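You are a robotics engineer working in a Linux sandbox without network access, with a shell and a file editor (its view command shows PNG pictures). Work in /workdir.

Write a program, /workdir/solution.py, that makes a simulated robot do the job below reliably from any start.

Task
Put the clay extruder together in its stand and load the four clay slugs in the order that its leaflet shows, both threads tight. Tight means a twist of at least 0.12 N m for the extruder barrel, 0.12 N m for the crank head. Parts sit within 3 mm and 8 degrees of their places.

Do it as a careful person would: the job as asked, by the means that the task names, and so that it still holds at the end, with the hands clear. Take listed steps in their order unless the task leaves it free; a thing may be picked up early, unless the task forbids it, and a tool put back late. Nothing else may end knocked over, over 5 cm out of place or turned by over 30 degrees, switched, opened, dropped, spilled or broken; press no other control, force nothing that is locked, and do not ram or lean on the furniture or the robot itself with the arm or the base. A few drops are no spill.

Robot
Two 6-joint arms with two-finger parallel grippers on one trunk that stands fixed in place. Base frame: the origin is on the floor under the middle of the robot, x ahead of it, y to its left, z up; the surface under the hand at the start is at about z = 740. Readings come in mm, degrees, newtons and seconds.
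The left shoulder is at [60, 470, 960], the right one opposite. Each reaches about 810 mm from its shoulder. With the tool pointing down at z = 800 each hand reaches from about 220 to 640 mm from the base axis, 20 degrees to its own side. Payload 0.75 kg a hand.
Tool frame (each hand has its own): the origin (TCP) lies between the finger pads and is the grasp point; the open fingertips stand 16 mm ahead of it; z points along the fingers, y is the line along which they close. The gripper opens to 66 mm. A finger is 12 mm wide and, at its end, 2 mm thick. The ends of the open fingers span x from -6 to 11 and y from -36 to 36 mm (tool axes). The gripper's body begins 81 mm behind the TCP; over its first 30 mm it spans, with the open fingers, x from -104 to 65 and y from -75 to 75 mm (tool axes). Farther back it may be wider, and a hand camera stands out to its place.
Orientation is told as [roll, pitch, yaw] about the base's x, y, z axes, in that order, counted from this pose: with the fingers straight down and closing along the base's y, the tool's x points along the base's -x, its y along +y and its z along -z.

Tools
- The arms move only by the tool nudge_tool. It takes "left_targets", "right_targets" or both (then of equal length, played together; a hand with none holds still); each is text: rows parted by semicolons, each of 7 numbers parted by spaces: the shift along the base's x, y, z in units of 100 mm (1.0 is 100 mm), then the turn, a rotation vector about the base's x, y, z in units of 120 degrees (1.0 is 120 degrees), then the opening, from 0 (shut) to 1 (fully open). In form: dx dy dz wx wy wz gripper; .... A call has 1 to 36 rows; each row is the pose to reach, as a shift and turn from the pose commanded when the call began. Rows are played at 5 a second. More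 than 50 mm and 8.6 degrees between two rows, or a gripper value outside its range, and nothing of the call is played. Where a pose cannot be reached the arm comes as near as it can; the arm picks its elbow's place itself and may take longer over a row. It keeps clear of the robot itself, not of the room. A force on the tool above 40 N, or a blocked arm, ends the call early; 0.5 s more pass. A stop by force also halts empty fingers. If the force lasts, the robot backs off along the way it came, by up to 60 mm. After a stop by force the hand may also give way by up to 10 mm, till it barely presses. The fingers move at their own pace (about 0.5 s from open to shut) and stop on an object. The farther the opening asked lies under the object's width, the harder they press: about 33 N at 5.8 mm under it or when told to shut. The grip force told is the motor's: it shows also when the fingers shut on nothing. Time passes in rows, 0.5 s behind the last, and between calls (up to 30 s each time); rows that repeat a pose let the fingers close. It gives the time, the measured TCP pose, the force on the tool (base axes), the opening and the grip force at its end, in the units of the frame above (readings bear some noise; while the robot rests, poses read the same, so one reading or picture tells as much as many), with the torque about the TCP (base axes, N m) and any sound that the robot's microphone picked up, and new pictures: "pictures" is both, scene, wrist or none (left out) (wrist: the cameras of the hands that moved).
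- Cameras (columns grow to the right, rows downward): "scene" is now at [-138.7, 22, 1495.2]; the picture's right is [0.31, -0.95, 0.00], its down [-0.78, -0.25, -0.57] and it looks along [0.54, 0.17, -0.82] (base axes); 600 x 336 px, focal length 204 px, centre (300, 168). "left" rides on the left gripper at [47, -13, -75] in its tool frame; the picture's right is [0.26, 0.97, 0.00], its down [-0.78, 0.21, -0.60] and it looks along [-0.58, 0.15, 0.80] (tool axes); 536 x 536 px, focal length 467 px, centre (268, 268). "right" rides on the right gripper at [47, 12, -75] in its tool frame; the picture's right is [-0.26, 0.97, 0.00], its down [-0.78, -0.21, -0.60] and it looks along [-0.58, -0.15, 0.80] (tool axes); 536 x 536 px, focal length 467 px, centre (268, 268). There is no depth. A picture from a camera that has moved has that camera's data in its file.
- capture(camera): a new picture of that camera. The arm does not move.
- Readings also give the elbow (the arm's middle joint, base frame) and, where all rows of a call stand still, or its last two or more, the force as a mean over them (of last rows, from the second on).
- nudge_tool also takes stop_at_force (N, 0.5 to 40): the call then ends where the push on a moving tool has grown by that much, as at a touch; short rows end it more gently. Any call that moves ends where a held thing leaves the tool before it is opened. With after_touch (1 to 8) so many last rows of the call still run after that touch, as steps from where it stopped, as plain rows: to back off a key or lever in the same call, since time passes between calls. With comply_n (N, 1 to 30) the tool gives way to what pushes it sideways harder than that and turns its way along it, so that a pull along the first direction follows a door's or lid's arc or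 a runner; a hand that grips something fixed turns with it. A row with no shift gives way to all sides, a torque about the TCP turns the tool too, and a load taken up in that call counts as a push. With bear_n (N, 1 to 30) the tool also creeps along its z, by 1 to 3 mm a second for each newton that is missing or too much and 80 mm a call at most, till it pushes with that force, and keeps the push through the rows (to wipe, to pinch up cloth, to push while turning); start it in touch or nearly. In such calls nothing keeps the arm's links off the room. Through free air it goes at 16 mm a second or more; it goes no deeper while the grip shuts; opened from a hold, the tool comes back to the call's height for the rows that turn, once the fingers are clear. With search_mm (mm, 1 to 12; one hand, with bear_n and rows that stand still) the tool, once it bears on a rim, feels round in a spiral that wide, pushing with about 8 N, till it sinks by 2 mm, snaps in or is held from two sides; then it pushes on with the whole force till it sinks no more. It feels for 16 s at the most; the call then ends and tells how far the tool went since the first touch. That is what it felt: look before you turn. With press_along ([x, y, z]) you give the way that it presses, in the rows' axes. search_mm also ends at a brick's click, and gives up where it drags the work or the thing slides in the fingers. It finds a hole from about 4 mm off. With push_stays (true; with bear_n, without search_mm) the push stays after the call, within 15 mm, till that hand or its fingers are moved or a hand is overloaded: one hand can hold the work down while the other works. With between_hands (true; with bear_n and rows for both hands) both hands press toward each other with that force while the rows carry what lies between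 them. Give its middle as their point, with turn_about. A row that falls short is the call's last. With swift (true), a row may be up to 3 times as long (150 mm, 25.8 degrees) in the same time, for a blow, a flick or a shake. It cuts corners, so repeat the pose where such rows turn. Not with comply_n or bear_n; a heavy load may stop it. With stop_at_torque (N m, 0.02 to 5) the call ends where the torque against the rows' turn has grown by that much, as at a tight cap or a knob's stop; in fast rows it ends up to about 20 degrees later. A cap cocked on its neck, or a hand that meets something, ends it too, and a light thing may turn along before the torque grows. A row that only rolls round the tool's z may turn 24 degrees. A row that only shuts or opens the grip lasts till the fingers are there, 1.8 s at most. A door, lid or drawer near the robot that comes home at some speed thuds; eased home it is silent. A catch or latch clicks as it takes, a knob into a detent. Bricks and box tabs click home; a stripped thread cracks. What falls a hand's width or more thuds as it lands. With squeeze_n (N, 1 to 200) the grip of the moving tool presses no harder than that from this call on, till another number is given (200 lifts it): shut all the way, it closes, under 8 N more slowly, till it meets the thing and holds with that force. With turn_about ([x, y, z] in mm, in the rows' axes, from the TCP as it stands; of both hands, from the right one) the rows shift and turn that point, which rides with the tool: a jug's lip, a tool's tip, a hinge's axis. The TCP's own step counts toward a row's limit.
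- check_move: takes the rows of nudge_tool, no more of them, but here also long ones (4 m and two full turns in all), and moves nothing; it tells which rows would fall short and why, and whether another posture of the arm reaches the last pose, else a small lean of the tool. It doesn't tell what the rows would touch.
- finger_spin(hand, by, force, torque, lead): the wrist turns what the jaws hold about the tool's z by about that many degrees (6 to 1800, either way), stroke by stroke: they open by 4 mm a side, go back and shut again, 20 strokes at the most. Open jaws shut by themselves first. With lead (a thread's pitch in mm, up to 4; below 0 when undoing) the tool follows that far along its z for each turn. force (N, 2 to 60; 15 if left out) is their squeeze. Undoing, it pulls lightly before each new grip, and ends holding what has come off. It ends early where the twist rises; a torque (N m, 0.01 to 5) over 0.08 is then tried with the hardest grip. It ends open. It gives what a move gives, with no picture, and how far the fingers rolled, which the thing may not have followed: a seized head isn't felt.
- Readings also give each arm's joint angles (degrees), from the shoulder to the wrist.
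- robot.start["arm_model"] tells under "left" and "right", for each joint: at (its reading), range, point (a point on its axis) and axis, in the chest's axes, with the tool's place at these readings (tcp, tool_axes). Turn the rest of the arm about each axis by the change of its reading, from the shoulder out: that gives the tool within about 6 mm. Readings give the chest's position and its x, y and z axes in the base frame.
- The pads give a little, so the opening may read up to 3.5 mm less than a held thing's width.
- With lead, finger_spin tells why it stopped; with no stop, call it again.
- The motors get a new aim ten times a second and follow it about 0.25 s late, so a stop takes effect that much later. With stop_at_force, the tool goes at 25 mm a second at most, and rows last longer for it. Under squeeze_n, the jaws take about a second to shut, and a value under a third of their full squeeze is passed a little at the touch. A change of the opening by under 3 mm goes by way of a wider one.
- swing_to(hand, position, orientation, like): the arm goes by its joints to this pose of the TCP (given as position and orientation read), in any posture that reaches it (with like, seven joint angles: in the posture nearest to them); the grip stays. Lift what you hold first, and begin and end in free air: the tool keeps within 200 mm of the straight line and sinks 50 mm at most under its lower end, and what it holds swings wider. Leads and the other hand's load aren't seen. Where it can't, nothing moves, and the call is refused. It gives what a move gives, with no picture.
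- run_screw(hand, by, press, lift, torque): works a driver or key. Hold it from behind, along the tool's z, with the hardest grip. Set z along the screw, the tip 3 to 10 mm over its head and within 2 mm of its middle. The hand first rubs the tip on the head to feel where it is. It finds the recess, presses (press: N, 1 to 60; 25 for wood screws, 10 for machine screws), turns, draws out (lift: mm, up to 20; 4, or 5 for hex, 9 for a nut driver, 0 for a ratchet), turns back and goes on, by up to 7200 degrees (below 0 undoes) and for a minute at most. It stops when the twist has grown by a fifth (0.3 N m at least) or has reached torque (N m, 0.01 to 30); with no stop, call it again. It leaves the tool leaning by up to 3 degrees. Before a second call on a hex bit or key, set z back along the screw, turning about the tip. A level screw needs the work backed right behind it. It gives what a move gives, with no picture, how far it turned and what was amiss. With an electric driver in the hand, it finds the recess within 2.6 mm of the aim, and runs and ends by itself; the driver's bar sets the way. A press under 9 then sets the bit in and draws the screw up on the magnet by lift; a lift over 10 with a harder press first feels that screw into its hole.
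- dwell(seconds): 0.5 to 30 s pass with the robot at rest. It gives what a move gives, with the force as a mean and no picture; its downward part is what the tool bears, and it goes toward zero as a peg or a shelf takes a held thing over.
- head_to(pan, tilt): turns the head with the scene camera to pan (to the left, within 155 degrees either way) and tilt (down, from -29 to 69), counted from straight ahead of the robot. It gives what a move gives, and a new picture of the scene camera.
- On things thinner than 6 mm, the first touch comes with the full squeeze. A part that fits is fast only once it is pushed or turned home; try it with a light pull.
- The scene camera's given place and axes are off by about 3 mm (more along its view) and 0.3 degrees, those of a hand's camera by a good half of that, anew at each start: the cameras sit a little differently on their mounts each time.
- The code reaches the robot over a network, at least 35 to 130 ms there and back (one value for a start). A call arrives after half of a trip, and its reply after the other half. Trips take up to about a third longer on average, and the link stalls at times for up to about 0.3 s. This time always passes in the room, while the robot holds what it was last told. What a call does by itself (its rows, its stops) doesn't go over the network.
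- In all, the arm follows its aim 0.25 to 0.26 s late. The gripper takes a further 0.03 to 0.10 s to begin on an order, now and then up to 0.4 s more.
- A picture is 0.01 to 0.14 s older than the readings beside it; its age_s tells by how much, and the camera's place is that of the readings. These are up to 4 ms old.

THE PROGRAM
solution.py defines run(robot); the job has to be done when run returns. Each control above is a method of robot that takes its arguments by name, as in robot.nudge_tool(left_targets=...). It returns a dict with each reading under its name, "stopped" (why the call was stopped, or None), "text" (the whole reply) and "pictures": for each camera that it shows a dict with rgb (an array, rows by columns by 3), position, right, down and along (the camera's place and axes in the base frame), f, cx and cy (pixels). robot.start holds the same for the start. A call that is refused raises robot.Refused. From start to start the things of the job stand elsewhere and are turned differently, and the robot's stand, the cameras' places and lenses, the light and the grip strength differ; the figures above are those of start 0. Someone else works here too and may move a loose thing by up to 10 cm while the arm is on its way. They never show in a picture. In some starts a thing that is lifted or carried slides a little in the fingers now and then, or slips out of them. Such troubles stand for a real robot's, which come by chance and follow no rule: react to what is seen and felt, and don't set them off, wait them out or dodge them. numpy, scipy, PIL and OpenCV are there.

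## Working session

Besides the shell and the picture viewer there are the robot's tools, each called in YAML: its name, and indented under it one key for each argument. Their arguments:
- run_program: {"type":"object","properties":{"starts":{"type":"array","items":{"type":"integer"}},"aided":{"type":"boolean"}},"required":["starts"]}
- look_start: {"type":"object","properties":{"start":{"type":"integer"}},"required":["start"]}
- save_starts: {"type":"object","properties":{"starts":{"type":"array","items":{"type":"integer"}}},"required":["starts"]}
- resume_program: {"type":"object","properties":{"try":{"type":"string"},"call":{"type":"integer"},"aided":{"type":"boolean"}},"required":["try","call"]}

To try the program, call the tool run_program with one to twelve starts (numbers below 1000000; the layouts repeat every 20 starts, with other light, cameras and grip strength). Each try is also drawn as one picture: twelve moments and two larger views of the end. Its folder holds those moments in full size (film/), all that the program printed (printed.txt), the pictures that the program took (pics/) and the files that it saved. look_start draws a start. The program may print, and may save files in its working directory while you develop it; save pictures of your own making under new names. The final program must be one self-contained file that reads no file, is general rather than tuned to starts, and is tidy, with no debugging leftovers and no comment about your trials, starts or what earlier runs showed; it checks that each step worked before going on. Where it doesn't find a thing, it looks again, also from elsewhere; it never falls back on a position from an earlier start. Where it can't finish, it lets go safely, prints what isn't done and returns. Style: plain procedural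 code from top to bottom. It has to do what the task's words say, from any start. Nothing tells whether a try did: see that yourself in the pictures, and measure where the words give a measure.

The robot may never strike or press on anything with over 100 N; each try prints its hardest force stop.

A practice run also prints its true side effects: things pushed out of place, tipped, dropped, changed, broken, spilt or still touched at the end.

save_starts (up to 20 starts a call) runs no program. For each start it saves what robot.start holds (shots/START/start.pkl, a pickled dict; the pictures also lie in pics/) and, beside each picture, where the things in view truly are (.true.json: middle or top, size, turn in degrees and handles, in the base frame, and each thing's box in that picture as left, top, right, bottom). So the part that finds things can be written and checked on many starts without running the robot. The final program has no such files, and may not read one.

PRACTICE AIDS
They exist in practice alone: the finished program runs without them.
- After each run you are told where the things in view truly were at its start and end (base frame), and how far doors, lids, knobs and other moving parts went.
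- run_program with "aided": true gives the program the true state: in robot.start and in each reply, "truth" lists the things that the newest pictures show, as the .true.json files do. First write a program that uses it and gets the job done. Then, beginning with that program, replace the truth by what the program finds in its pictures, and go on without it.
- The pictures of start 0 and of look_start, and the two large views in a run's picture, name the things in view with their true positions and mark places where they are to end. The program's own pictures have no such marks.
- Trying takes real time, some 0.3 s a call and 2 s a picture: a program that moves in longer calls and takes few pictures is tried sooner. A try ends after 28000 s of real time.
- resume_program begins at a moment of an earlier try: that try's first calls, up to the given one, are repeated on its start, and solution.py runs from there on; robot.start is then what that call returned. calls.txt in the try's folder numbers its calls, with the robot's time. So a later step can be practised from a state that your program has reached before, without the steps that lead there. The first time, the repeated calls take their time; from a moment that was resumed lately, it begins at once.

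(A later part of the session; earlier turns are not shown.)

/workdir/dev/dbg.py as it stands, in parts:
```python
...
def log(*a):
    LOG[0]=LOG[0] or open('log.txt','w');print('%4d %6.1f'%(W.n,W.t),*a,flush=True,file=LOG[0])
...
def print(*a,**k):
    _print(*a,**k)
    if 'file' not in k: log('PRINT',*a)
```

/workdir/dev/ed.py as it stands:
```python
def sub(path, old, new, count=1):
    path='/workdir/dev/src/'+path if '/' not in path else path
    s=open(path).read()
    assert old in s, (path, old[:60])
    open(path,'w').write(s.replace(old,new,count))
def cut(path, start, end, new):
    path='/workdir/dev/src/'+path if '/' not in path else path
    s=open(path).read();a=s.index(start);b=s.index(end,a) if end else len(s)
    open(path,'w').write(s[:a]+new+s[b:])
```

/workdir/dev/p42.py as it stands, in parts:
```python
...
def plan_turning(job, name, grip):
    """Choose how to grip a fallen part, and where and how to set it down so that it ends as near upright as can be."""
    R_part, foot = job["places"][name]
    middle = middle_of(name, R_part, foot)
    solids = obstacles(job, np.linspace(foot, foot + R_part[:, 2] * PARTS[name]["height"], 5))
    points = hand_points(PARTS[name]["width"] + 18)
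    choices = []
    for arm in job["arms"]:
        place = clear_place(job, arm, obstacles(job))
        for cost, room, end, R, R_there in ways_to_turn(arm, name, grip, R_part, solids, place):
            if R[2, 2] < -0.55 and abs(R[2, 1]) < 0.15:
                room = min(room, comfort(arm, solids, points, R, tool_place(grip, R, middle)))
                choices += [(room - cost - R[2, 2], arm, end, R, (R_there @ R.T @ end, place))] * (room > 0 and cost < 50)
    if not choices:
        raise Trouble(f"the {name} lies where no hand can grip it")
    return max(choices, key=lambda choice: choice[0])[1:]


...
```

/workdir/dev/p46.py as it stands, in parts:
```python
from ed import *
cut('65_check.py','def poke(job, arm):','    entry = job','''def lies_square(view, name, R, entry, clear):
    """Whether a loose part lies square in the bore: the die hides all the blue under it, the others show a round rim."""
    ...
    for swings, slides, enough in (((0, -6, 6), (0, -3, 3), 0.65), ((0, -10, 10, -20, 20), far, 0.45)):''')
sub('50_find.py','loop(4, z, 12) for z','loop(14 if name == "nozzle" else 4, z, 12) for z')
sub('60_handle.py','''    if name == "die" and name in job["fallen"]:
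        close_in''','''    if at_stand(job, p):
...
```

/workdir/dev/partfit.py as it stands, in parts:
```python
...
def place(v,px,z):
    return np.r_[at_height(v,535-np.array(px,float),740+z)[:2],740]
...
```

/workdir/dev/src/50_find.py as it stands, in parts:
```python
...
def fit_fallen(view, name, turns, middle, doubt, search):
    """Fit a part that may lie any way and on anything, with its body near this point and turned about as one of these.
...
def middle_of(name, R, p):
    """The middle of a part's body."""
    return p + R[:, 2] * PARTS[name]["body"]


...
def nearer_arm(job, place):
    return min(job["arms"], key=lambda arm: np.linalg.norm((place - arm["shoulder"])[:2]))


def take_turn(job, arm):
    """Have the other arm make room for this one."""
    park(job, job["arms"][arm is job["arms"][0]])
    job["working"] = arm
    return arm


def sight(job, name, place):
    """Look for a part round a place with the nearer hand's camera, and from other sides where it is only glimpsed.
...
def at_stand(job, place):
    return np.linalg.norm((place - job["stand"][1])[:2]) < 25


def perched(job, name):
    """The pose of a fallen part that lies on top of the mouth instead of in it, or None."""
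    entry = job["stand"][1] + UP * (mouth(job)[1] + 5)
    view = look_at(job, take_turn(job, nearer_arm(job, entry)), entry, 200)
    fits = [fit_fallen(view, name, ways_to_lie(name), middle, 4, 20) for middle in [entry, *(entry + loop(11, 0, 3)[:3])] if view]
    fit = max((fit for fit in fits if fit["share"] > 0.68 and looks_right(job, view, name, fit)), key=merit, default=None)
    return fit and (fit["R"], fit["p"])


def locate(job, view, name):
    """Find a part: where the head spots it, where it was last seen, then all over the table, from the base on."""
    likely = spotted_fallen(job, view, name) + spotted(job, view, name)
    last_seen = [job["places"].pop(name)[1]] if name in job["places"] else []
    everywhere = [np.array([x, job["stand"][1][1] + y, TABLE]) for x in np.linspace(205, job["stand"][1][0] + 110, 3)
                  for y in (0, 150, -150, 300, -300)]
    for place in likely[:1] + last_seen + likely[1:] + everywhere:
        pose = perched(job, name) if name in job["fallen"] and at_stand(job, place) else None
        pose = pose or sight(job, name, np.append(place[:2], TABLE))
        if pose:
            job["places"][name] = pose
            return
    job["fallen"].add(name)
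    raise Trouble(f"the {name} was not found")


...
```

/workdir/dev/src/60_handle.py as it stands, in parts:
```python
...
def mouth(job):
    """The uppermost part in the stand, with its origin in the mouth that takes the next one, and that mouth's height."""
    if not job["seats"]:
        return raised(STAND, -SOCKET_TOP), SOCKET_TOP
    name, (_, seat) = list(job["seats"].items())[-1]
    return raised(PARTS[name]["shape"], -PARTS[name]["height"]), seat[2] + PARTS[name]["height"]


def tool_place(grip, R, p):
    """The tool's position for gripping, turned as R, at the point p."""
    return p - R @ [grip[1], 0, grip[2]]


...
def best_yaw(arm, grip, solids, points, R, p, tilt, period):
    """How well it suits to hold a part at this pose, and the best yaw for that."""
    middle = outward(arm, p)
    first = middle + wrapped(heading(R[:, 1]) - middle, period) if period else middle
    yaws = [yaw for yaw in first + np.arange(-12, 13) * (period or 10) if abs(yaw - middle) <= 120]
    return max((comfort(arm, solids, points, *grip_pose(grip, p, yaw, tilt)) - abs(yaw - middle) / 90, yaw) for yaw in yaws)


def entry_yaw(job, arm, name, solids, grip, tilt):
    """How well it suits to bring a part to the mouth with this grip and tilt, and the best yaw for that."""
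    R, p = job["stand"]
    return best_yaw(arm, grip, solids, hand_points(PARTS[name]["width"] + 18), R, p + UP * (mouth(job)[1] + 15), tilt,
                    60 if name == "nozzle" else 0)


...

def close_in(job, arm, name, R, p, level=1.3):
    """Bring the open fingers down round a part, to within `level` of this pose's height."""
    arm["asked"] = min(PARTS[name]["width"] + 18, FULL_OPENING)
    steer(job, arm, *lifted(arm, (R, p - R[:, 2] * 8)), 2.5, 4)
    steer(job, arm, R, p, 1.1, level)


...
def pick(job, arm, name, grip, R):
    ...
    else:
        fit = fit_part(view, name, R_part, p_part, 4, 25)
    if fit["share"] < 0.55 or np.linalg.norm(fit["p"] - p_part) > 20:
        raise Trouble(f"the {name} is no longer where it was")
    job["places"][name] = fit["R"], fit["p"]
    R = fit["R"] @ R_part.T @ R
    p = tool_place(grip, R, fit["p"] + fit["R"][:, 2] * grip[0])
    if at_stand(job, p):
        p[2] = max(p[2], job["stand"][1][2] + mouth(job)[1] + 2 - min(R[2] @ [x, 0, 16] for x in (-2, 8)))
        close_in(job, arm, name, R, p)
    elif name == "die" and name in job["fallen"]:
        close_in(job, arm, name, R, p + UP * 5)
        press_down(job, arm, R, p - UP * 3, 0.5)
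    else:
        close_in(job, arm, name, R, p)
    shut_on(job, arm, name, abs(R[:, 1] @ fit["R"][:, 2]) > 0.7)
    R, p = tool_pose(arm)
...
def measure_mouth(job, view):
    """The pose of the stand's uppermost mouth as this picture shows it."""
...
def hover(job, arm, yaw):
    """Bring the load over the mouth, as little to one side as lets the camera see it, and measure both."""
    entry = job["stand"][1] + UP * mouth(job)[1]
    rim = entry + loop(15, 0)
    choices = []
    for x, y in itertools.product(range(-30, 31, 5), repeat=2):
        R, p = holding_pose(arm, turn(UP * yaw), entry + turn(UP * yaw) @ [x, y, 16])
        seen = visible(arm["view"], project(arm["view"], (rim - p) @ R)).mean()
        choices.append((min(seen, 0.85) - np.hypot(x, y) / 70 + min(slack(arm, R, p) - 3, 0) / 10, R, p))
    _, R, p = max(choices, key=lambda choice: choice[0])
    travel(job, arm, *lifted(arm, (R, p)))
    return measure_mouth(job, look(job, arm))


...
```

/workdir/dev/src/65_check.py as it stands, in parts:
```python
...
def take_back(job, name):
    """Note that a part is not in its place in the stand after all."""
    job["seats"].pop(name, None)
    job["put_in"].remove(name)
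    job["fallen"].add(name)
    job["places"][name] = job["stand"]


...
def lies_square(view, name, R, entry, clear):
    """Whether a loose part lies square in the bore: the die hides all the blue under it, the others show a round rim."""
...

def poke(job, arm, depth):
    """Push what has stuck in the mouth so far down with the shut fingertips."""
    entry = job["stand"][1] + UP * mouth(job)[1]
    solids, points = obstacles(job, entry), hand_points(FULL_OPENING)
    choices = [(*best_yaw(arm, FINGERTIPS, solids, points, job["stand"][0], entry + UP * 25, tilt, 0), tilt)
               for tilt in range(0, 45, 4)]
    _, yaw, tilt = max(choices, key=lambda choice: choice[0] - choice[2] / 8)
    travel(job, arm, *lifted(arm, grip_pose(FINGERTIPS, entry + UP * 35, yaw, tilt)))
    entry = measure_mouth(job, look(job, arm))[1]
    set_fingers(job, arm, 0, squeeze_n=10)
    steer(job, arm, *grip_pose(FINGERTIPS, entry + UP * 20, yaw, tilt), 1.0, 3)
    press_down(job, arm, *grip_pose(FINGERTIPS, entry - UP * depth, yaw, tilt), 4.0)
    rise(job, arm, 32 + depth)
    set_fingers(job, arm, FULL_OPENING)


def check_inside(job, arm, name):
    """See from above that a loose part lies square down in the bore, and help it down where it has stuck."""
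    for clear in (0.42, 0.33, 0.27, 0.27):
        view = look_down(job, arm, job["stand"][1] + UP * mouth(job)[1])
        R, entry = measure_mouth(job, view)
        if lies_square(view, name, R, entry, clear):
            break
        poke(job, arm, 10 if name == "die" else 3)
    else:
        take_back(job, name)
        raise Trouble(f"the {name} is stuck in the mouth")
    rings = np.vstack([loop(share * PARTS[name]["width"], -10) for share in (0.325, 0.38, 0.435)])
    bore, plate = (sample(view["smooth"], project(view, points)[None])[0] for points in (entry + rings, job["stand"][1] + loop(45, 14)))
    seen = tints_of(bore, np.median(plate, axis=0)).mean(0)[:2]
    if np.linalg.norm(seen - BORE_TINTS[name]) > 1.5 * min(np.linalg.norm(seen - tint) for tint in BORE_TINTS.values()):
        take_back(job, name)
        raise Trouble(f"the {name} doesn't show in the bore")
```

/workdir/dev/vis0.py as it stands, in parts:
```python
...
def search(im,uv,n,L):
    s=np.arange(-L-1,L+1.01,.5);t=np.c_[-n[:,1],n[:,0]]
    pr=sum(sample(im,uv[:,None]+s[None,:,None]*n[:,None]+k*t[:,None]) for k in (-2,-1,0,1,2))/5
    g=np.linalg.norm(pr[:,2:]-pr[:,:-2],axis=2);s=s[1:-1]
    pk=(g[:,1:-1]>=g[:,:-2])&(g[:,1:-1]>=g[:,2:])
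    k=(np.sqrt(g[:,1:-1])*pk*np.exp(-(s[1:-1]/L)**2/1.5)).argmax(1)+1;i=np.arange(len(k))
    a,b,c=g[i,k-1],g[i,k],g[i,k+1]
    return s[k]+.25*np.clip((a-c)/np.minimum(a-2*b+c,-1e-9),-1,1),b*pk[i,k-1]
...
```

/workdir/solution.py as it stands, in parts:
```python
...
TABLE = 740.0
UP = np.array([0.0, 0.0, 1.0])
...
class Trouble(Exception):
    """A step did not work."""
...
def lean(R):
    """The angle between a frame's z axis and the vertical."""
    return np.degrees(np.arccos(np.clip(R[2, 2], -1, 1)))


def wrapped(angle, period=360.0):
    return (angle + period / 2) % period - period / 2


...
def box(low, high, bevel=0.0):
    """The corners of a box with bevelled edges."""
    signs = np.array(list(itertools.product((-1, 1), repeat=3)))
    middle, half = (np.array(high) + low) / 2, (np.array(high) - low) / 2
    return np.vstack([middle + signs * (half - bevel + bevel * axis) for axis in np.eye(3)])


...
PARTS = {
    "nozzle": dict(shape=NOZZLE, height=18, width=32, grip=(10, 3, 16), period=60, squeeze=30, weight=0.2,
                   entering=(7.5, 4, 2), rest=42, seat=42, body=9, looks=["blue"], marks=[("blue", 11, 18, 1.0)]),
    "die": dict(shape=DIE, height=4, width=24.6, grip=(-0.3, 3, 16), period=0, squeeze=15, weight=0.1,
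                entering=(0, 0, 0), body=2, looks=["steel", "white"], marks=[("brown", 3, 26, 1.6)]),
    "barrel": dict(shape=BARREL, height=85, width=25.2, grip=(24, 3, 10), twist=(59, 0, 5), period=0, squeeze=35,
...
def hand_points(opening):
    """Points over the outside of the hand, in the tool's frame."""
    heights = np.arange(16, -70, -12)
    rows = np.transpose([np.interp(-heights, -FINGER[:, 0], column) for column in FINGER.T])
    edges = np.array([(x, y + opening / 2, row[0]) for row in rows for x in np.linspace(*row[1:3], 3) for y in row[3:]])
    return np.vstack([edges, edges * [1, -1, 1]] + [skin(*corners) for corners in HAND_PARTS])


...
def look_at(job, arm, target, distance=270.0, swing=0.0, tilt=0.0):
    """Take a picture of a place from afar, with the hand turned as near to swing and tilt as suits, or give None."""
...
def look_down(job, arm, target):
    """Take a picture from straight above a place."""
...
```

View /workdir/view/tmp.png

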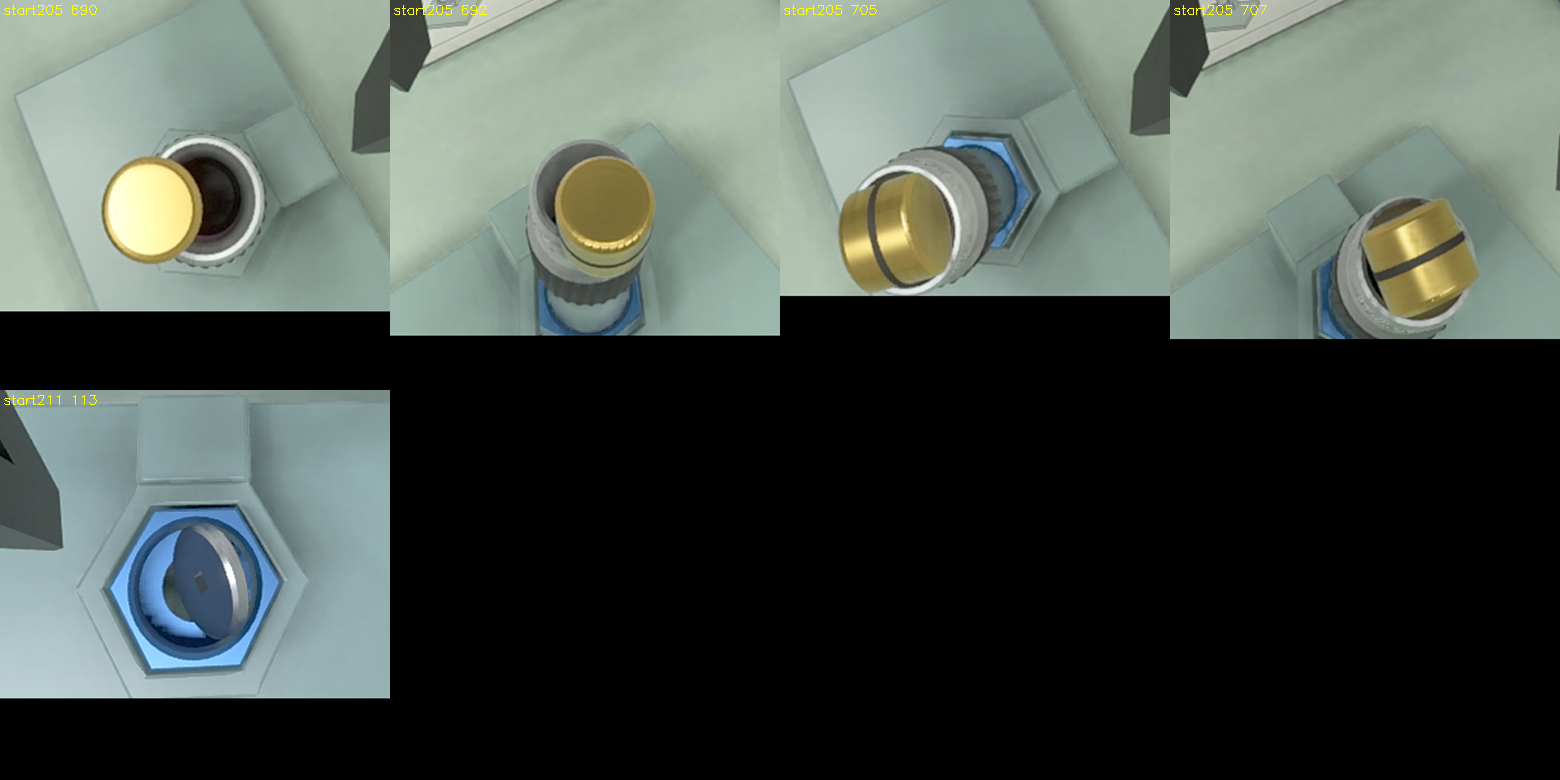

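```bash
cd /workdir; awk '$1>=200 && $1<=224' runs/034_start215/log.txt | grep -v "fit fit_part\|travel" | cut -c1-230 | tail -22; awk '$1>=114 && $1<=127' runs/034_start205/log.txt | grep -v "fit fit_part\|travel" | cut -c1-200 | tail -14; grep -h -B8 " lower .* die " runs/0{26,27,28,30}*/log.txt | grep "measure_load" | cut -c13-120 | tail -14
```

```text
 208  586.8   steer 1.1 1.3 1.4,0.8,-7.9/0.2 0.7,-1.1,1.9/0.2 0.2,0.2,0.5/0.3 | lead [-0.  -0.  -0.2  0.   0.1 -0.1]
 210  590.6   down 0:0.5,0.5,3.5 0:-0.2,-0.6,-0.7
 211  592.3   fingers 0 -> 23.5 13.4
 212  594.3 put_in  right die
 213  595.0   fit measure_load share 0.82 n 74 p [ 0.4 -0.4 17.3] r [  30.6 -172.6   -2.2] sd [0.4 0.1 0.8 0.6 1.4 0.7] from [ 3.1 -0.  12.5]
 215  601.4   fit measure_load share 0.94 n 73 p [-1.5 -0.8 19.5] r [  30.1 -169.8   -2.5] sd [0.4 0.1 0.8 0.6 1.1 0.7] from [ 0.4 -0.4 17.3]
 215  601.4   fit measure_mouth share 0.81 n 647 p [ 427.3 -115.4  801.4] r [ 0.3 -0.8 -0.2] sd [0.  0.  0.1 0.1 0.1 0.1] from [ 427.7 -114.5  799.4]
 215  601.4   measure_mouth   -> (R[ 0.3 -0.8 -0.2] [ 427.1 -115.7  802. ])
 216  604.1   steer 2 3 -17.5,-11.1,0.6/3.7 -0.5,-0.0,1.6/0.2 | lead [ 0.  -0.  -0.   0.1  0.2 -0. ]
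 217  604.9   fit measure_load share 0.93 n 74 p [-1.5 -0.9 19.6] r [  30.  -169.6   -2.6] sd [0.4 0.1 0.8 0.6 1.1 0.7] from [-1.5 -0.8 19.5]
 217  604.9   fingertip_room right -> 1.84
 219  608.3   steer 0.6 1.5 -0.4,0.1,-5.7/0.2 -0.0,-0.9,0.5/0.2 0.3,0.5,-0.6/0.2 | lead [ 0.  -0.  -0.  -0.   0.1 -0. ]
 219  608.3   line_up  right die -> (R[-0.  -0.8 44. ] [ 427.1 -115.7  802. ])
 219  608.3   fingertip_room right -> 1.84
 219  608.3   lower  right die R[-0.  -0.8 44. ] [ 427.1 -115.7  802. ] -> True
 221  611.2   fingers 66.0 -> 66.1 0.1
 222  613.4   rise 29.3 [ 0.   0.1 29.3]
 222  613.4 check_inside  right die
 224  617.7   fit measure_mouth share 0.86 n 827 p [ 427.7 -115.5  801.4] r [0.4 0.2 0.6] sd [0.  0.  0.1 0.1 0.1 0.1] from [ 427.7 -114.5  799.4]
 224  617.7   measure_mouth   -> (R[0.4 0.2 0.6] [ 427.7 -115.5  801.6])
 224  617.7   rings 0.38 300000111222111111111011111110000001111111
 224  617.7 poke  right
 114  304.9   fit fallen die lean 2 hd -131 share 0.05 n 43 p [291.  -20.6 754.5] r [ 1.7 -1.5  0.2] sd [1.5 3.3 4.9 8.8 9.  9.9] from [284.  -24.  752.3]
 114  304.9   plan  die -> {score=7.80 arm=right R=R[-77.8 150.2   8.2]}
 114  304.9 pick  right die (-0.30 3 16) R[-77.8 150.2   8.2]
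 116  313.3   fit fallen die lean 1 hd -1 share 0.79 n 93 p [328.7 -87.8 755.5] r [ 0.   0.6 -0.1] sd [0.3 0.3 0.6 1.2 1.1 3.9] from [329.9 -88.  755.6]
 117  315.0   steer 2.5 4 1.0,3.0,-4.4/0.4 0.4,-0.6,-0.6/0.2 | lead [-0.   0.   0.  -0.   0.   0.1]
 118  316.6   steer 1.1 1.3 1.3,0.8,-8.4/0.2 0.2,-0.6,0.2/0.1 | lead [-0.   0.   0.1 -0.   0.   0.1]
 120  320.4   down 0:-1.2,-1.3,2.4 0:-0.5,0.6,-1.1
 121  322.4   fingers 0 -> 23.7 12.6
 122  324.4 put_in  right die
 123  325.2   fit measure_load share 0.78 n 78 p [ 1.9  0.  11.6] r [  78.2 -151.1   -7.3] sd [0.4 0.1 0.7 0.6 1.1 0.7] from [ 1.9 -0.  11.9]
 125  331.2   fit measure_load share 0.77 n 75 p [ 0.9 -0.2 12.3] r [  75.7 -146.3  -10.5] sd [0.5 0.1 0.8 0.6 1.1 0.7] from [ 1.9  0.  11.6]
 125  331.2   fit measure_mouth share 0.90 n 658 p [417.7  34.9 800.5] r [0.3 0.3 0.1] sd [0.  0.  0.1 0.1 0.1 0.1] from [418.4  35.2 799.5]
 125  331.2   measure_mouth   -> (R[0.3 0.3 0.1] [417.4  34.8 801.2])
 127  335.6   steer 2 3 -2.9,-12.8,-1.9/6.2 0.2,0.8,4.3/0.5 0.4,0.5,1.9/0.3 | lead [ 0.  -0.2 -0.  -0.   0.1 -0. ]
  fit measure_load share 0.92 n 79 p [ 4.8 -0.1 13.4] r [  72.6 -160.9   -2.6] sd [0.3 0.1 0.6 0.6 1.2 0.7] 
  fit measure_load share 0.90 n 81 p [ 4.9  0.1 14. ] r [  54.4 -166.7   -2.2] sd [0.3 0.1 0.6 0.6 1.1 0.7] 
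  fit measure_load share 0.98 n 62 p [ 3.8  0.  17.7] r [  79.6 -123.9  -25.5] sd [0.6 0.2 1.2 0.6 0.8 0.6] 
  fit measure_load share 0.77 n 73 p [ 2.  -0.  16.2] r [ 101.6 -133.3  -12. ] sd [0.5 0.1 0.8 0.6 1.1 0.7] 
  fit measure_load share 0.93 n 73 p [ 3.1 -0.  14.9] r [ -78.7 -145.    11.2] sd [0.5 0.1 0.9 0.6 1.  0.7] 
  fit measure_load share 0.88 n 76 p [ 4.4 -0.2 13.2] r [  59.7 -164.3   -3.3] sd [0.4 0.1 0.7 0.6 1.2 0.7] 
  fit measure_load share 0.85 n 81 p [ 2.3 -0.7 15.1] r [  71.9 -162.4   -2.5] sd [0.3 0.1 0.6 0.6 1.2 0.7] 
  fit measure_load share 1.00 n 75 p [ 4.9 -0.1 12. ] r [ -94.9 -148.6    2.4] sd [0.3 0.1 0.6 0.6 1.2 0.7] 
  fit measure_load share 0.95 n 79 p [ 5.4 -0.1 10.8] r [154.6 -88.3  -5.8] sd [0.3 0.1 0.6 0.6 1.1 0.7] fro
  fit measure_load share 0.95 n 68 p [ 3.1 -0.1 17.2] r [172.9 -25.4 -34.7] sd [0.5 0.2 1.  0.5 1.  0.7] fro
  fit measure_load share 0.92 n 71 p [ 3.8 -1.1 16.3] r [  77.6 -137.8  -15.4] sd [0.5 0.1 0.9 0.6 0.9 0.7] 
  fit measure_load share 0.97 n 67 p [ 3.4 -0.1 18.3] r [  31.  -149.9   -8.2] sd [0.5 0.2 1.  0.5 0.9 0.7] 
  fit measure_load share 0.99 n 71 p [ 2.8  0.1 14.8] r [ -84.4 -134.7   18.1] sd [0.5 0.1 0.9 0.5 0.9 0.7] 
  fit measure_load share 0.93 n 81 p [ 3.6 -0.1 12.7] r [ -95.4 -147.9    2.7] sd [0.3 0.1 0.5 0.6 1.1 0.7] 
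```

```bash
cd /workdir; cat > dev/an51.py <<'E'
import glob,re
for lg in sorted(glob.glob('runs/02[6-8]*/log.txt')+glob.glob('runs/03*/log.txt')):
    L=open(lg).read().splitlines();i=0
    for i,l in enumerate(L):
        if re.search(r'put_in +\w+ die',l):
            pk=[x for x in L[max(0,i-9):i] if 'fit f' in x][-1]
            out=[];first=None
            for x in L[i+1:i+16]:
                if 'lower' in x or 'PRINT' in x: break
                m=re.search(r'measure_load share (\S+) n \d+ p \[(.*?)\].*from \[(.*?)\]',x)
                if m:
                    first=first or m.group(3);out.append('%s [%s]'%(m.group(1),' '.join(m.group(2).split())))
            z=re.search(r'share (\S+) n \d+ p \[(.*?)\]',pk)
            print(lg[5:8],lg[14:17],'pick',z.group(1),z.group(2).split()[2],'[%s]'%' '.join((first or '').split()),'->',' '.join(out))
E
python3 dev/an51.py
```

```text
026 144 pick 0.83 758. [3.1 -0. 16.] -> 0.97 [3.1 -0. 16.2] 0.99 [3.5 0.1 15.4]
026 148 pick 0.85 755.6 [5.1 -0.2 15.] -> 0.85 [5.6 -0.1 14.3] 0.83 [5.3 -0.4 14.]
026 149 pick 0.94 756.3 [4.6 0. 15.8] -> 1.00 [4.4 -0. 16.3] 0.99 [4.5 0. 16.]
026 150 pick 0.90 755. [3.5 0. 16.2] -> 0.98 [3.5 0.1 16.3] 0.98 [3.4 0.1 16.5]
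026 152 pick 0.95 756.3 [2.3 -0. 17.2] -> 0.95 [2.3 -0.1 17.] 0.99 [2.5 -0.2 16.5]
026 157 pick 0.90 753.6 [4.3 -0.3 14.4] -> 0.92 [5.1 0. 13.1] 0.88 [4.8 -0.2 13.8]
027 143 pick 0.92 756.4 [2.1 -0.1 17.1] -> 0.95 [2.6 0. 16.3] 0.90 [2.9 0.1 15.7]
027 148 pick 0.85 755.5 [4.1 -0.1 13.9] -> 0.85 [4.3 -0.1 13.6] 0.88 [4.3 -0.2 12.7]
027 149 pick 0.92 757.1 [3.6 0. 15.4] -> 0.99 [3.6 -0. 15.4] 0.99 [3.7 0. 15.2]
027 150 pick 0.90 754.9 [0.8 0.2 16.9] -> 0.96 [1.4 0.2 16.] 0.99 [1.9 0. 15.]
027 155 pick 0.89 753.6 [4.1 -0.1 13.5] -> 0.84 [3.2 -0.4 15.3] 0.88 [4.5 0. 12.4]
027 158 pick 0.79 758.2 [3.8 -0. 16.5] -> 0.97 [4. 0. 16.2] 0.97 [3.9 0. 16.3]
028 158 pick 0.81 758. [3.6 0. 15.7] -> 0.97 [3.1 -0. 16.7] 0.96 [3.4 0. 16.1]
028 160 pick 0.82 755.3 [4.5 -0.1 13.7] -> 0.90 [4.5 -0.1 13.8] 0.92 [4.8 -0.1 13.4]
028 161 pick 0.80 755.9 [4.3 -0. 15.3] -> 0.84 [4.9 0.1 14.1] 0.90 [4.9 0.1 14.]
028 162 pick 1.00 758.9 [3.8 0.1 17.4] -> 0.98 [3.8 0.1 17.6] 0.98 [3.8 0. 17.7]
028 165 pick 0.87 756.4 [1.7 -0.1 16.5] -> 0.86 [1.7 -0.1 16.7] 0.77 [2. -0. 16.2]
028 167 pick 0.94 757.1 [2. 0.2 16.9] -> 0.93 [2.9 0. 15.3] 0.93 [3.1 -0. 14.9]
028 168 pick 0.85 755.7 [4.5 -0.1 14.] -> 0.90 [4.2 -0.1 14.4] 0.88 [4.4 -0.2 13.2]
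028 171 pick 0.87 754.8 [3.4 -0. 13.3] -> 0.86 [2.6 -0.2 14.9] 0.85 [2.3 -0.7 15.1]
028 173 pick 0.86 754.4 [4.1 0.2 13.7] -> 0.98 [4.8 -0.1 12.] 1.00 [4.9 -0.1 12.]
028 174 pick 0.93 752.3 [5. -0.1 11.3] -> 0.99 [5.1 -0.1 11.4] 0.95 [5.4 -0.1 10.8]
028 179 pick 0.90 759.3 [2.9 -0.1 17.3] -> 0.93 [3.1 -0.1 17.2] 0.95 [3.1 -0.1 17.2]
030 166 pick 0.79 757.3 [3.9 0. 16.5] -> 0.91 [3.8 -1. 16.] 0.91 [3.2 -1.2 17.4] 0.92 [3.8 -1.1 16.3]
030 189 pick 0.92 756.9 [4.8 -0. 16.8] -> 0.98 [4. 0. 17.] 0.98 [3.4 -0.1 18.3] 0.97 [3.4 -0.1 18.3]
030 190 pick 0.91 754.9 [3.7 0. 14.3] -> 0.90 [3.2 -0. 13.8] 0.95 [2.6 0.1 15.] 0.99 [2.8 0.1 14.8]
030 193 pick 0.80 754.5 [1.9 -0. 17.] -> 0.96 [3.4 -0. 13.2] 0.94 [3.5 -0.1 12.7] 0.93 [3.6 -0.1 12.7]
031 200 pick 0.83 756.4 [3.9 0. 15.5] -> 0.93 [4.2 -0. 14.1] 0.90 [4.2 0. 14.3] 0.96 [4.5 0. 13.5]
031 201 pick 0.83 756.8 [0.9 0. 12.7] -> 0.97 [0.7 0.2 12.3] 0.94 [0.2 0.2 13.] 0.93 [1. 0.3 11.7]
031 203 pick 0.97 756.5 [2.8 0. 16.1] -> 1.00 [2.9 -0. 16.2] 0.98 [3. 0. 16.] 0.92 [3.4 0.1 15.2]
031 204 pick 0.88 758.7 [1.5 0. 11.5] -> 1.00 [0.6 0. 11.5] 1.00 [0.3 -0. 12.] 1.00 [0.6 0. 11.5]
034 205 pick 0.79 756. [1.6 -0. 11.8] -> 0.82 [1. -0.1 12.7]
034 205 pick 0.79 755.5 [1.9 -0. 11.9] -> 0.78 [1.9 0. 11.6] 0.77 [0.9 -0.2 12.3] 0.79 [0.5 -0.3 13.1]
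034 215 pick 0.62 745.5 [3.1 -0. 12.5] -> 0.82 [0.4 -0.4 17.3] 0.94 [-1.5 -0.8 19.5] 0.93 [-1.5 -0.9 19.6]
035 205 pick 0.75 754.8 [2. -0. 11.9] -> 0.88 [3. -0.1 10.8] 0.87 [3.2 0.1 10.4] 0.81 [3. -0. 10.9]
035 215 pick 0.69 744.1 [3.6 0. 14.4] -> 0.80 [2.9 -0.2 15.9] 0.88 [1.9 -0.4 18.] 0.88 [1.9 -0.2 18.8]
```

```bash
cd /workdir; grep -n "perched\|fingers 0 ->\|PRINT\|^.*pick  \|down \|steer 1.1" runs/035_start215/log.txt | cut -c1-190 | sed -n 1,52p; grep -n "pick  .* pink" -A3 runs/035_start215/log.txt | cut -c1-190 | tail -12
```

```text
54:  37  119.7 pick  right nozzle (10 3 16) R[-124.1  113.7   17.4]
58:  42  132.5   steer 1.1 1.3 -0.0,2.6,-7.6/0.1 1.4,0.9,0.4/0.3 0.2,0.5,0.5/0.3 | lead [-0.   0.1 -0.2  0.  -0.   0.1]
59:  43  133.7   fingers 0 -> 31.2 30.3
63:  47  143.3 PRINT nozzle: dropped on purpose, mouth
81:  56  164.6 PRINT nozzle: the nozzle doesn't show in the stand
91:  60  177.8   perched  nozzle -> (R[15.7 27.2  0.2] [ 422.  -113.1  788.8])
93:  60  177.8 pick  right nozzle (9 3 12) R[ -42.2 -158.5   -6.2]
97:  65  206.7   steer 1.1 1.3 -2.2,0.4,-8.2/0.2 -0.2,0.0,1.3/0.2 -0.3,-0.1,1.0/0.3 | lead [-0.  -0.   0.   0.1  0.2 -0.1]
98:  66  207.8   fingers 0 -> 45.8 29.5
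101:  66  207.8 PRINT nozzle: the fingers did not close on the nozzle
113:  73  225.4   perched  nozzle -> (R[15.9 27.1  0.4] [ 422.3 -113.   788.5])
115:  73  225.4 pick  right nozzle (9 3 12) R[ -41.9 -158.6   -6.5]
119:  77  252.9   steer 1.1 1.3 -2.0,2.8,-7.6/0.2 0.8,0.2,0.4/0.1 | lead [ 0.   0.2 -0.3  0.1  0.2  0.2]
120:  78  254.0   fingers 0 -> 45.8 29.8
123:  78  254.0 PRINT nozzle: the fingers did not close on the nozzle
135:  85  271.6   perched  nozzle -> (R[15.8 27.   0.4] [ 422.  -113.   788.3])
137:  85  271.6 pick  right nozzle (9 3 12) R[ -42.  -158.8   -6.3]
141:  90  301.0   steer 1.1 1.3 -1.5,1.9,-6.3/0.2 1.2,-0.4,0.2/0.2 -0.7,-0.8,0.2/0.4 | lead [-0.   0.1 -0.2  0.   0.2  0.1]
142:  91  302.1   fingers 0 -> 45.8 30.4
145:  91  302.1 PRINT nozzle: the fingers did not close on the nozzle
157:  98  319.9   perched  nozzle -> (R[  0.6  32.9 -58. ] [ 422.5 -112.6  788.4])
159:  98  319.9 pick  right nozzle (9 3 12) R[ -41.9 -158.7   -7. ]
163: 102  347.3   steer 1.1 1.3 -1.1,1.0,-6.5/0.1 0.9,-0.0,-0.1/0.3 | lead [-0.1  0.  -0.1  0.1  0.   0. ]
164: 103  348.5   fingers 0 -> 31.1 30.1
165: 104  350.5 set_down  right R[ 0.  -0.  -6.5] [ 508.2 -275.   739.5]
168: 110  365.2   down 0:0.2,0.9,13.5 0:-0.6,-0.7,8.7 0:0.1,0.2,5.6 0:2.6,1.3,5.5
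178: 118  382.4 pick  right nozzle (10 3 16) R[  38.3 -175.9   -0. ]
182: 122  393.2   steer 1.1 1.3 0.9,0.1,-7.2/0.1 -0.5,-0.1,-0.2/0.2 | lead [ 0.   0.  -0.1 -0.   0.1  0. ]
183: 123  394.4   fingers 0 -> 31.3 30.1
196: 137  420.1   down 0:0.6,-0.2,6.3 0:-0.1,0.2,1.7 0:0.0,0.2,1.5 0.5:-0.3,-0.2,0.8 1:-0.3,-0.2,0.3
212: 146  439.4 pick  right die (-0.30 3 16) R[  33.6 -176.8   -0. ]
216: 150  446.6   steer 1.1 1.3 0.8,-0.7,-8.0/0.2 -0.8,0.1,-0.2/0.4 | lead [ 0.   0.  -0.  -0.1  0.1  0.1]
217: 151  448.4   fingers 0 -> 23.7 13.1
219: 155  456.4 PRINT die: dropped on purpose, table
248: 165  483.6 pick  right die (-0.30 3 16) R[  97.1 -151.5   -0. ]
252: 170  497.5   steer 1.1 1.3 -1.7,0.1,-8.2/0.2 1.6,0.1,0.5/0.3 -0.4,-0.5,0.1/0.2 | lead [-0.   0.1 -0.1  0.1  0.  -0. ]
253: 172  501.2   down 0:-0.6,0.3,2.0 0:0.1,0.3,0.2
254: 173  503.6   fingers 0 -> 0.3 0.1
256: 173  503.6 PRINT die: the fingers did not close on the die
284: 183  531.9 pick  right die (-0.30 3 16) R[ 109.8 -138.6    3.8]
288: 187  542.9   steer 1.1 1.3 0.0,1.2,-6.5/0.1 0.3,0.6,0.1/0.3 | lead [ 0.1 -0.1  0.1  0.2  0.  -0.2]
289: 190  548.8   down 0:0.4,-0.5,4.1 0:1.1,0.3,4.0 0.5:0.9,0.2,4.0
290: 191  551.3   fingers 0 -> 0.0 0.1
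292: 191  551.3 PRINT die: the fingers did not close on the die
320: 201  579.8 pick  right die (-0.30 3 16) R[  97.7 -151.2   -0. ]
324: 205  590.8   steer 1.1 1.3 1.3,-0.5,-5.6/0.2 0.2,-0.3,-0.1/0.2 | lead [ 0.  -0.1 -0.1  0.1  0.1 -0.1]
325: 209  598.3   down 0:-0.5,0.1,4.3 0:0.1,0.6,3.2 0:-0.0,0.6,3.3 0.5:0.3,0.6,3.3
326: 210  600.8   fingers 0 -> 0.0 23.9
328: 210  600.8 PRINT die: the fingers did not close on the die
356: 220  628.9 pick  right die (-0.30 3 16) R[  82.7 -159.9   -0. ]
360: 226  641.9   steer 1.1 1.3 -0.4,-1.1,-7.8/0.3 1.1,-0.1,1.2/0.2 1.2,0.1,0.9/0.2 -0.7,0.3,-0.3/0.3 | lead [-0.1  0.  -0.1  0.1  0.2 -0.2]
361: 230  649.0   down 0:-1.1,0.0,4.5 0:-0.2,0.1,1.5 0:0.2,-0.0,1.3 0.5:0.1,0.1,1.4
670- 567 1364.8   fit fallen pink lean 89 hd -88 share 0.51 n 105 p [ 529.9 -359.4  749.1] r [ 68.5  66.8 -65.9] sd [0.1 0.3 1.1 0.7 7.6 0.9] from [ 528.7 -370.2  746.9]
671- 567 1364.8 pick TROUBLE the pink is no longer where it was
--
702: 580 1401.5 pick  right pink (7.50 3 12) R[-104.4 -107.   -33. ]
703- 581 1410.6   travel right 9s miss [-0.3  0.4 -1.5]
704- 582 1411.3   fit fallen pink lean 70 hd -88 share 0.39 n 107 p [ 530.2 -363.1  745.7] r [ 54.2  54.3 -74.8] sd [0.1 0.2 0.9 0.8 7.6 3.2] from [ 531.  -370.4  748.4]
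705- 582 1411.3 pick TROUBLE the pink is no longer where it was
--
740: 597 1454.7 pick  right pink (7.50 3 12) R[-104.  -103.4  -38.9]
741- 598 1465.7   travel right 11s miss [ 0.   0.7 -1.5]
742- 599 1466.4   fit fallen pink lean 85 hd -89 share 0.41 n 105 p [ 530.2 -359.6  747.8] r [ 63.8  68.6 -73.1] sd [0.1 0.3 0.9 0.7 8.1 1.1] from [ 527.3 -370.4  748.6]
743- 599 1466.4 pick TROUBLE the pink is no longer where it was
```

```bash
cd /workdir/dev; cat > p47.py <<'E'
from ed import *
cut('60_handle.py','        p[2] = max(p[2], job["stand"]','        close_in','''        tips = box([-2, -PARTS[name]["width"] / 2, 16], [8, PARTS[name]["width"] / 2, 16])
        p[2] = max(p[2], mouth_place(job)[2] + 2 - (tips @ R[2]).min())
''')
sub('60_handle.py','def tool_place(grip','''def mouth_place(job):
    return job["stand"][1] + UP * mouth(job)[1]


def tool_place(grip''')
sub('60_handle.py','entry = job["stand"][1] + UP * mouth(job)[1]','entry = mouth_place(job)')
sub('60_handle.py','''    R, p = job["stand"]
    return best_yaw(arm, grip, solids, hand_points(PARTS[name]["width"] + 18), R, p + UP * (mouth(job)[1] + 15), tilt,
                    60 if name == "nozzle" else 0)''','''    points = hand_points(PARTS[name]["width"] + 18)
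    return best_yaw(arm, grip, solids, points, job["stand"][0], mouth_place(job) + UP * 15, tilt, 60 * (name == "nozzle"))''')
sub('65_check.py','entry = job["stand"][1] + UP * mouth(job)[1]','entry = mouth_place(job)')
cut('65_check.py','    for clear in (0.42','    rings = np','''    for clear in (0.42, 0.33, 0.27, 0.27):
        view = look_down(job, arm, mouth_place(job))
        R, entry = measure_mouth(job, view)
        square = lies_square(view, name, R, entry, clear)
        if square or lies_on_rim(job, arm, name):
            break
        poke(job, arm, 10 if name == "die" else 3)
    if not square:
        take_back(job, name)
        raise Trouble(f"the {name} is stuck in the mouth")
''')
sub('65_check.py','def poke(job','''def lies_on_rim(job, arm, name):
    """Whether a loose part stands or lies level on the mouth, so that pushing it cannot help."""
    pose = perched(job, arm, name)
    return bool(pose) and abs(wrapped(lean(pose[0]), 90)) < 15 and middle_of(name, *pose)[2] > mouth_place(job)[2]


def poke(job''')
cut('50_find.py','def perched(job, name):','    fits = [fit_fallen(view','''def perched(job, arm, name):
    """The pose of a fallen part that lies on top of the mouth instead of in it, or None."""
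    entry = mouth_place(job) + UP * 5
    view = look_at(job, arm, entry, 200)
''')
sub('50_find.py','''        pose = perched(job, name) if name in job["fallen"] and at_stand(job, place) else None
        pose = pose or sight(job, name, np.append(place[:2], TABLE))
''','''        pose = name in job["fallen"] and at_stand(job, place) and perched(job, take_turn(job, nearer_arm(job, place)), name)
        pose = pose or sight(job, name, np.append(place[:2], TABLE))
''')
E
python3 p47.py; cd ..; grep -n 'mouth(job)\[1\]' dev/src/*.py; python3 dev/build.py dev/dbg.py dev/e1.py; python3 -m pyflakes solution.py 2>&1 | head
```

```text
dev/src/60_handle.py:23:    return job["stand"][1] + UP * mouth(job)[1]
1831 lines
python3.13: No module named pyflakes
```

run_program:
  starts: [220,221,222,223,226,228,229,232,234,237,238,239]

```text
start 220: the program ran to its end; ended at 1246 s after 592 calls; force stops 0; side effects: none; picture: runs/036_start220/film.png
truly, at the start (base frame, mm): extruder nozzle middle [539.0, 13.0, 749.0], turned 169.0 degrees; die disc middle [497.0, -235.0, 757.0], turned -88.0 degrees; purple clay slug middle [379.0, -153.0, 747.0], turned -7.0 degrees; white clay slug middle [370.0, 121.0, 747.0], turned -46.0 degrees; pink clay slug middle [255.0, -65.0, 747.0], turned 174.0 degrees; black clay slug middle [413.0, 156.0, 747.0], turned -100.0 degrees; brass piston middle [269.0, 81.0, 748.0], turned -111.0 degrees; extruder barrel middle [552.0, -161.0, 783.0], turned -97.0 degrees; crank head middle [485.0, 136.0, 779.0], turned 54.0 degrees; extruder stand middle [425.0, -15.0, 765.0], turned -90.0 degrees; label middle [393.0, 323.0, 802.0], turned -90.0 degrees; label stand middle [395.0, 323.0, 771.0], turned -90.0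 degrees; die rest middle [497.0, -235.0, 747.0], turned -88.0 degrees; oval teal stone middle [365.0, -335.0, 745.0], turned -90.0 degrees; round yellow stone middle [430.0, -335.0, 745.0], turned -105.0 degrees; small daisy stone middle [330.0, -382.0, 745.0], turned -70.0 degrees
truly, at the end (base frame, mm): extruder nozzle middle [425.0, -15.0, 791.0], turned 148.0 degrees; brass piston middle [425.0, -15.0, 858.0], turned -151.0 degrees; extruder barrel middle [425.0, -15.0, 833.0], turned -20.0 degrees; crank head middle [425.0, -15.0, 904.0], turned 36.0 degrees; label middle [393.0, 323.0, 802.0], turned -90.0 degrees; brass necklace middle [394.0, -540.0, 753.0], turned -90.0 degrees; pink mailer right outer wall middle [343.0, 475.0, 741.0], turned to -0.0 degrees (shut 90.0, open 0.0); pink mailer right wall top middle [343.0, 444.0, 741.0], turned to -0.0 degrees (shut 90.0, open 0.0); pink mailer right inner wall middle [343.0, 413.0, 741.0], turned to -0.0 degrees (shut 90.0, open 0.0); small daisy stone middle [330.0, -382.0, 745.0], turned -70.0 degrees; setting pad middle [395.0, -540.0, 745.0], turned -90.0 degrees; pink mailer right front ear middle [265.0, 484.0, 741.0], turned to -0.0 degrees (shut 90.0, open 0.0); pink mailer right back ear middle [421.0, 484.0, 741.0], turned to 0.0 degrees (shut 90.0, open 0.0); purple teardrop stone middle [398.0, -384.0, 745.0], turned -115.0 degrees; label stand middle [395.0, 323.0, 771.0], turned -90.0 degrees; pink mailer middle [343.0, 585.0, 741.0], turned -90.0 degrees
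truly, parts that move: pink mailer right outer wall turns from 90 (shut) to 0 (open) degrees: -0 at the start, -0 to -0 on the way, -0 at the end; pink mailer right inner wall turns from 90 (shut) to 0 (open) degrees: -0 at the start, -0 to -0 on the way, -0 at the end; pink mailer right front ear turns from 90 (shut) to 0 (open) degrees: -0 at the start, -0 to -0 on the way, -0 at the end; pink mailer right back ear turns from 90 (shut) to 0 (open) degrees: 0 at the start, 0 to 0 on the way, 0 at the end; pink mailer right wall top turns from 90 (shut) to 0 (open) degrees: -0 at the start, -0 to -0 on the way, -0 at the end; pink mailer front wall turns from 90 (shut) to 0 (open) degrees: 0 at the start, 0 to 0 on the way, 0 at the end; pink mailer back wall turns from 90 (shut) to 0 (open) degrees: -0 at the start, -0 to -0 on the way, -0 at the end; pink mailer right lid wing turns from 90 (shut) to 0 (open) degrees: 0 at the start, 0 to 0 on the way, 0 at the end
The extruder is put together and loaded, and both threads are tight.

start 221: the program ran to its end; ended at 1126 s after 475 calls; force stops 0; side effects: none; picture: runs/036_start221/film.png
truly, at the start (base frame, mm): extruder nozzle middle [527.0, -43.0, 749.0], turned 36.0 degrees; die disc middle [482.0, -169.0, 757.0], turned -98.0 degrees; white clay slug middle [411.0, 117.0, 747.0], turned 113.0 degrees; pink clay slug middle [538.0, 204.0, 747.0], turned -50.0 degrees; brass piston middle [310.0, 95.0, 748.0], turned -106.0 degrees; extruder barrel middle [254.0, 104.0, 783.0], turned 131.0 degrees; crank head middle [513.0, 129.0, 779.0], turned 106.0 degrees; die rest middle [482.0, -169.0, 747.0], turned -98.0 degrees; extruder stand middle [425.0, -15.0, 765.0],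 turned -90.0 degrees; round yellow stone middle [430.0, -335.0, 745.0], turned -105.0 degrees; label middle [393.0, 323.0, 802.0], turned -90.0 degrees; purple teardrop stone middle [398.0, -384.0, 745.0], turned -115.0 degrees; small daisy stone middle [330.0, -382.0, 745.0], turned -70.0 degrees; square pink stone middle [465.0, -382.0, 745.0], turned -80.0 degrees; extruder leaflet middle [696.0, -32.0, 873.0], turned -98.0 degrees; label stand middle [395.0, 323.0, 771.0], turned -90.0 degrees
truly, at the end (base frame, mm): brass piston middle [310.0, 95.0, 748.0], turned -106.0 degrees; extruder barrel middle [425.0, -15.0, 833.0], turned -140.0 degrees; crank head middle [513.0, 129.0, 779.0], turned 106.0 degrees; label middle [393.0, 323.0, 802.0], turned -90.0 degrees; pink mailer right outer wall middle [343.0, 475.0, 741.0], turned to -0.0 degrees (shut 90.0, open 0.0); pink mailer right wall top middle [343.0, 444.0, 741.0], turned to -0.0 degrees (shut 90.0, open 0.0); brass necklace middle [394.0, -540.0, 753.0], turned -90.0 degrees; pink mailer right inner wall middle [343.0, 413.0, 741.0], turned to -0.0 degrees (shut 90.0, open 0.0); pink mailer right front ear middle [265.0, 484.0, 741.0], turned to -0.0 degrees (shut 90.0, open 0.0); small daisy stone middle [330.0, -382.0, 745.0], turned -70.0 degrees; setting pad middle [395.0, -540.0, 745.0], turned -90.0 degrees; pink mailer right back ear middle [421.0, 484.0, 741.0], turned to 0.0 degrees (shut 90.0, open 0.0); purple teardrop stone middle [398.0, -384.0, 745.0], turned -115.0 degrees; label stand middle [395.0, 323.0, 771.0], turned -90.0 degrees; pink mailer middle [343.0, 585.0, 741.0], turned -90.0 degrees; oval teal stone middle [365.0, -335.0, 745.0], turned -90.0 degrees
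truly, parts that move: pink mailer right outer wall turns from 90 (shut) to 0 (open) degrees: -0 at the start, -0 to -0 on the way, -0 at the end; pink mailer right wall top turns from 90 (shut) to 0 (open) degrees: -0 at the start, -0 to -0 on the way, -0 at the end; pink mailer right inner wall turns from 90 (shut) to 0 (open) degrees: -0 at the start, -0 to -0 on the way, -0 at the end; pink mailer right front ear turns from 90 (shut) to 0 (open) degrees: -0 at the start, -0 to -0 on the way, -0 at the end; pink mailer right back ear turns from 90 (shut) to 0 (open) degrees: 0 at the start, 0 to 0 on the way, 0 at the end; pink mailer front wall turns from 90 (shut) to 0 (open) degrees: 0 at the start, 0 to 0 on the way, 0 at the end; pink mailer back wall turns from 90 (shut) to 0 (open) degrees: -0 at the start, -0 to -0 on the way, -0 at the end; pink mailer right lid wing turns from 90 (shut) to 0 (open) degrees: 0 at the start, 0 to 0 on the way, 0 at the end
black: the black is stuck in the mouth
black: the black is no longer where it was
black: the black is no longer where it was
black: the fingers did not close on the black
black: the fingers did not close on the black
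black: the black is no longer where it was
Stopped, because the black could not be put in its place. Not done: black, piston, crank.

start 222: the program ran to its end; ended at 1311 s after 645 calls; force stops 0; side effects: none; picture: runs/036_start222/film.png
truly, at the start (base frame, mm): extruder nozzle middle [534.0, 232.0, 749.0], turned -48.0 degrees; die disc middle [573.0, -113.0, 757.0], turned -110.0 degrees; purple clay slug middle [424.0, 252.0, 747.0], turned -28.0 degrees; pink clay slug middle [302.0, 240.0, 747.0], turned -122.0 degrees; black clay slug middle [385.0, 292.0, 747.0], turned 3.0 degrees; brass piston middle [413.0, -71.0, 748.0], turned 168.0 degrees; extruder barrel middle [351.0, -195.0, 783.0], turned 142.0 degrees; crank head middle [349.0, 110.0, 779.0], turned -121.0 degrees; label middle [443.0, 423.0, 802.0], turned -90.0 degrees; label stand middle [445.0, 423.0, 771.0], turned -90.0 degrees; pink mailer right inner wall middle [393.0, 513.0, 741.0], turned to -0.0 degrees (shut 90.0, open 0.0); pink mailer right wall top middle [393.0, 544.0, 741.0], turned to -0.0 degrees (shut 90.0, open 0.0); pink mailer right back ear middle [471.0, 584.0, 741.0], turned to 0.0 degrees (shut 90.0, open 0.0); pink mailer right outer wall middle [393.0, 575.0, 741.0], turned to -0.0 degrees (shut 90.0, open 0.0); pink mailer right lid wing middle [553.0, 591.0, 741.0], turned to 0.0 degrees (shut 90.0, open 0.0); pink mailer right front ear middle [315.0, 584.0, 741.0], turned to -0.0 degrees (shut 90.0, open 0.0)
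truly, at the end (base frame, mm): extruder nozzle middle [475.0, 85.0, 791.0], turned -93.0 degrees; extruder barrel middle [475.0, 85.0, 833.0], turned -162.0 degrees; crank head middle [475.0, 85.0, 904.0], turned -134.0 degrees; label middle [443.0, 423.0, 802.0], turned -90.0 degrees; label stand middle [445.0, 423.0, 771.0], turned -90.0 degrees; pink mailer right inner wall middle [393.0, 513.0, 741.0], turned to -0.0 degrees (shut 90.0, open 0.0); brass necklace middle [444.0, -440.0, 753.0], turned -90.0 degrees; pink mailer right wall top middle [393.0, 544.0, 741.0], turned to -0.0 degrees (shut 90.0, open 0.0); setting pad middle [445.0, -440.0, 745.0], turned -90.0 degrees; pink mailer right front ear middle [315.0, 584.0, 741.0], turned to -0.0 degrees (shut 90.0, open 0.0); pink mailer right outer wall middle [393.0, 575.0, 741.0], turned to -0.0 degrees (shut 90.0, open 0.0); pink mailer right back ear middle [471.0, 584.0, 741.0], turned to 0.0 degrees (shut 90.0, open 0.0); small daisy stone middle [380.0, -282.0, 745.0], turned -70.0 degrees; purple teardrop stone middle [448.0, -284.0, 745.0], turned -115.0 degrees; pink mailer front wall middle [313.0, 685.0, 741.0], turned to 0.0 degrees (shut 90.0, open 0.0); pink mailer middle [393.0, 685.0, 741.0], turned -90.0 degrees
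truly, parts that move: pink mailer right inner wall turns from 90 (shut) to 0 (open) degrees: -0 at the start, -0 to -0 on the way, -0 at the end; pink mailer right wall top turns from 90 (shut) to 0 (open) degrees: -0 at the start, -0 to -0 on the way, -0 at the end; pink mailer right back ear turns from 90 (shut) to 0 (open) degrees: 0 at the start, 0 to 0 on the way, 0 at the end; pink mailer right outer wall turns from 90 (shut) to 0 (open) degrees: -0 at the start, -0 to -0 on the way, -0 at the end; pink mailer right lid wing turns from 90 (shut) to 0 (open) degrees: 0 at the start, 0 to 0 on the way, 0 at the end; pink mailer right front ear turns from 90 (shut) to 0 (open) degrees: -0 at the start, -0 to -0 on the way, -0 at the end; pink mailer front wall turns from 90 (shut) to 0 (open) degrees: 0 at the start, 0 to 0 on the way, 0 at the end
nozzle: the nozzle is no longer where it was
The extruder is put together and loaded, and both threads are tight.

start 223: the program ran to its end; ended at 1707 s after 793 calls; force stops 0; side effects: none; picture: runs/036_start223/film.png
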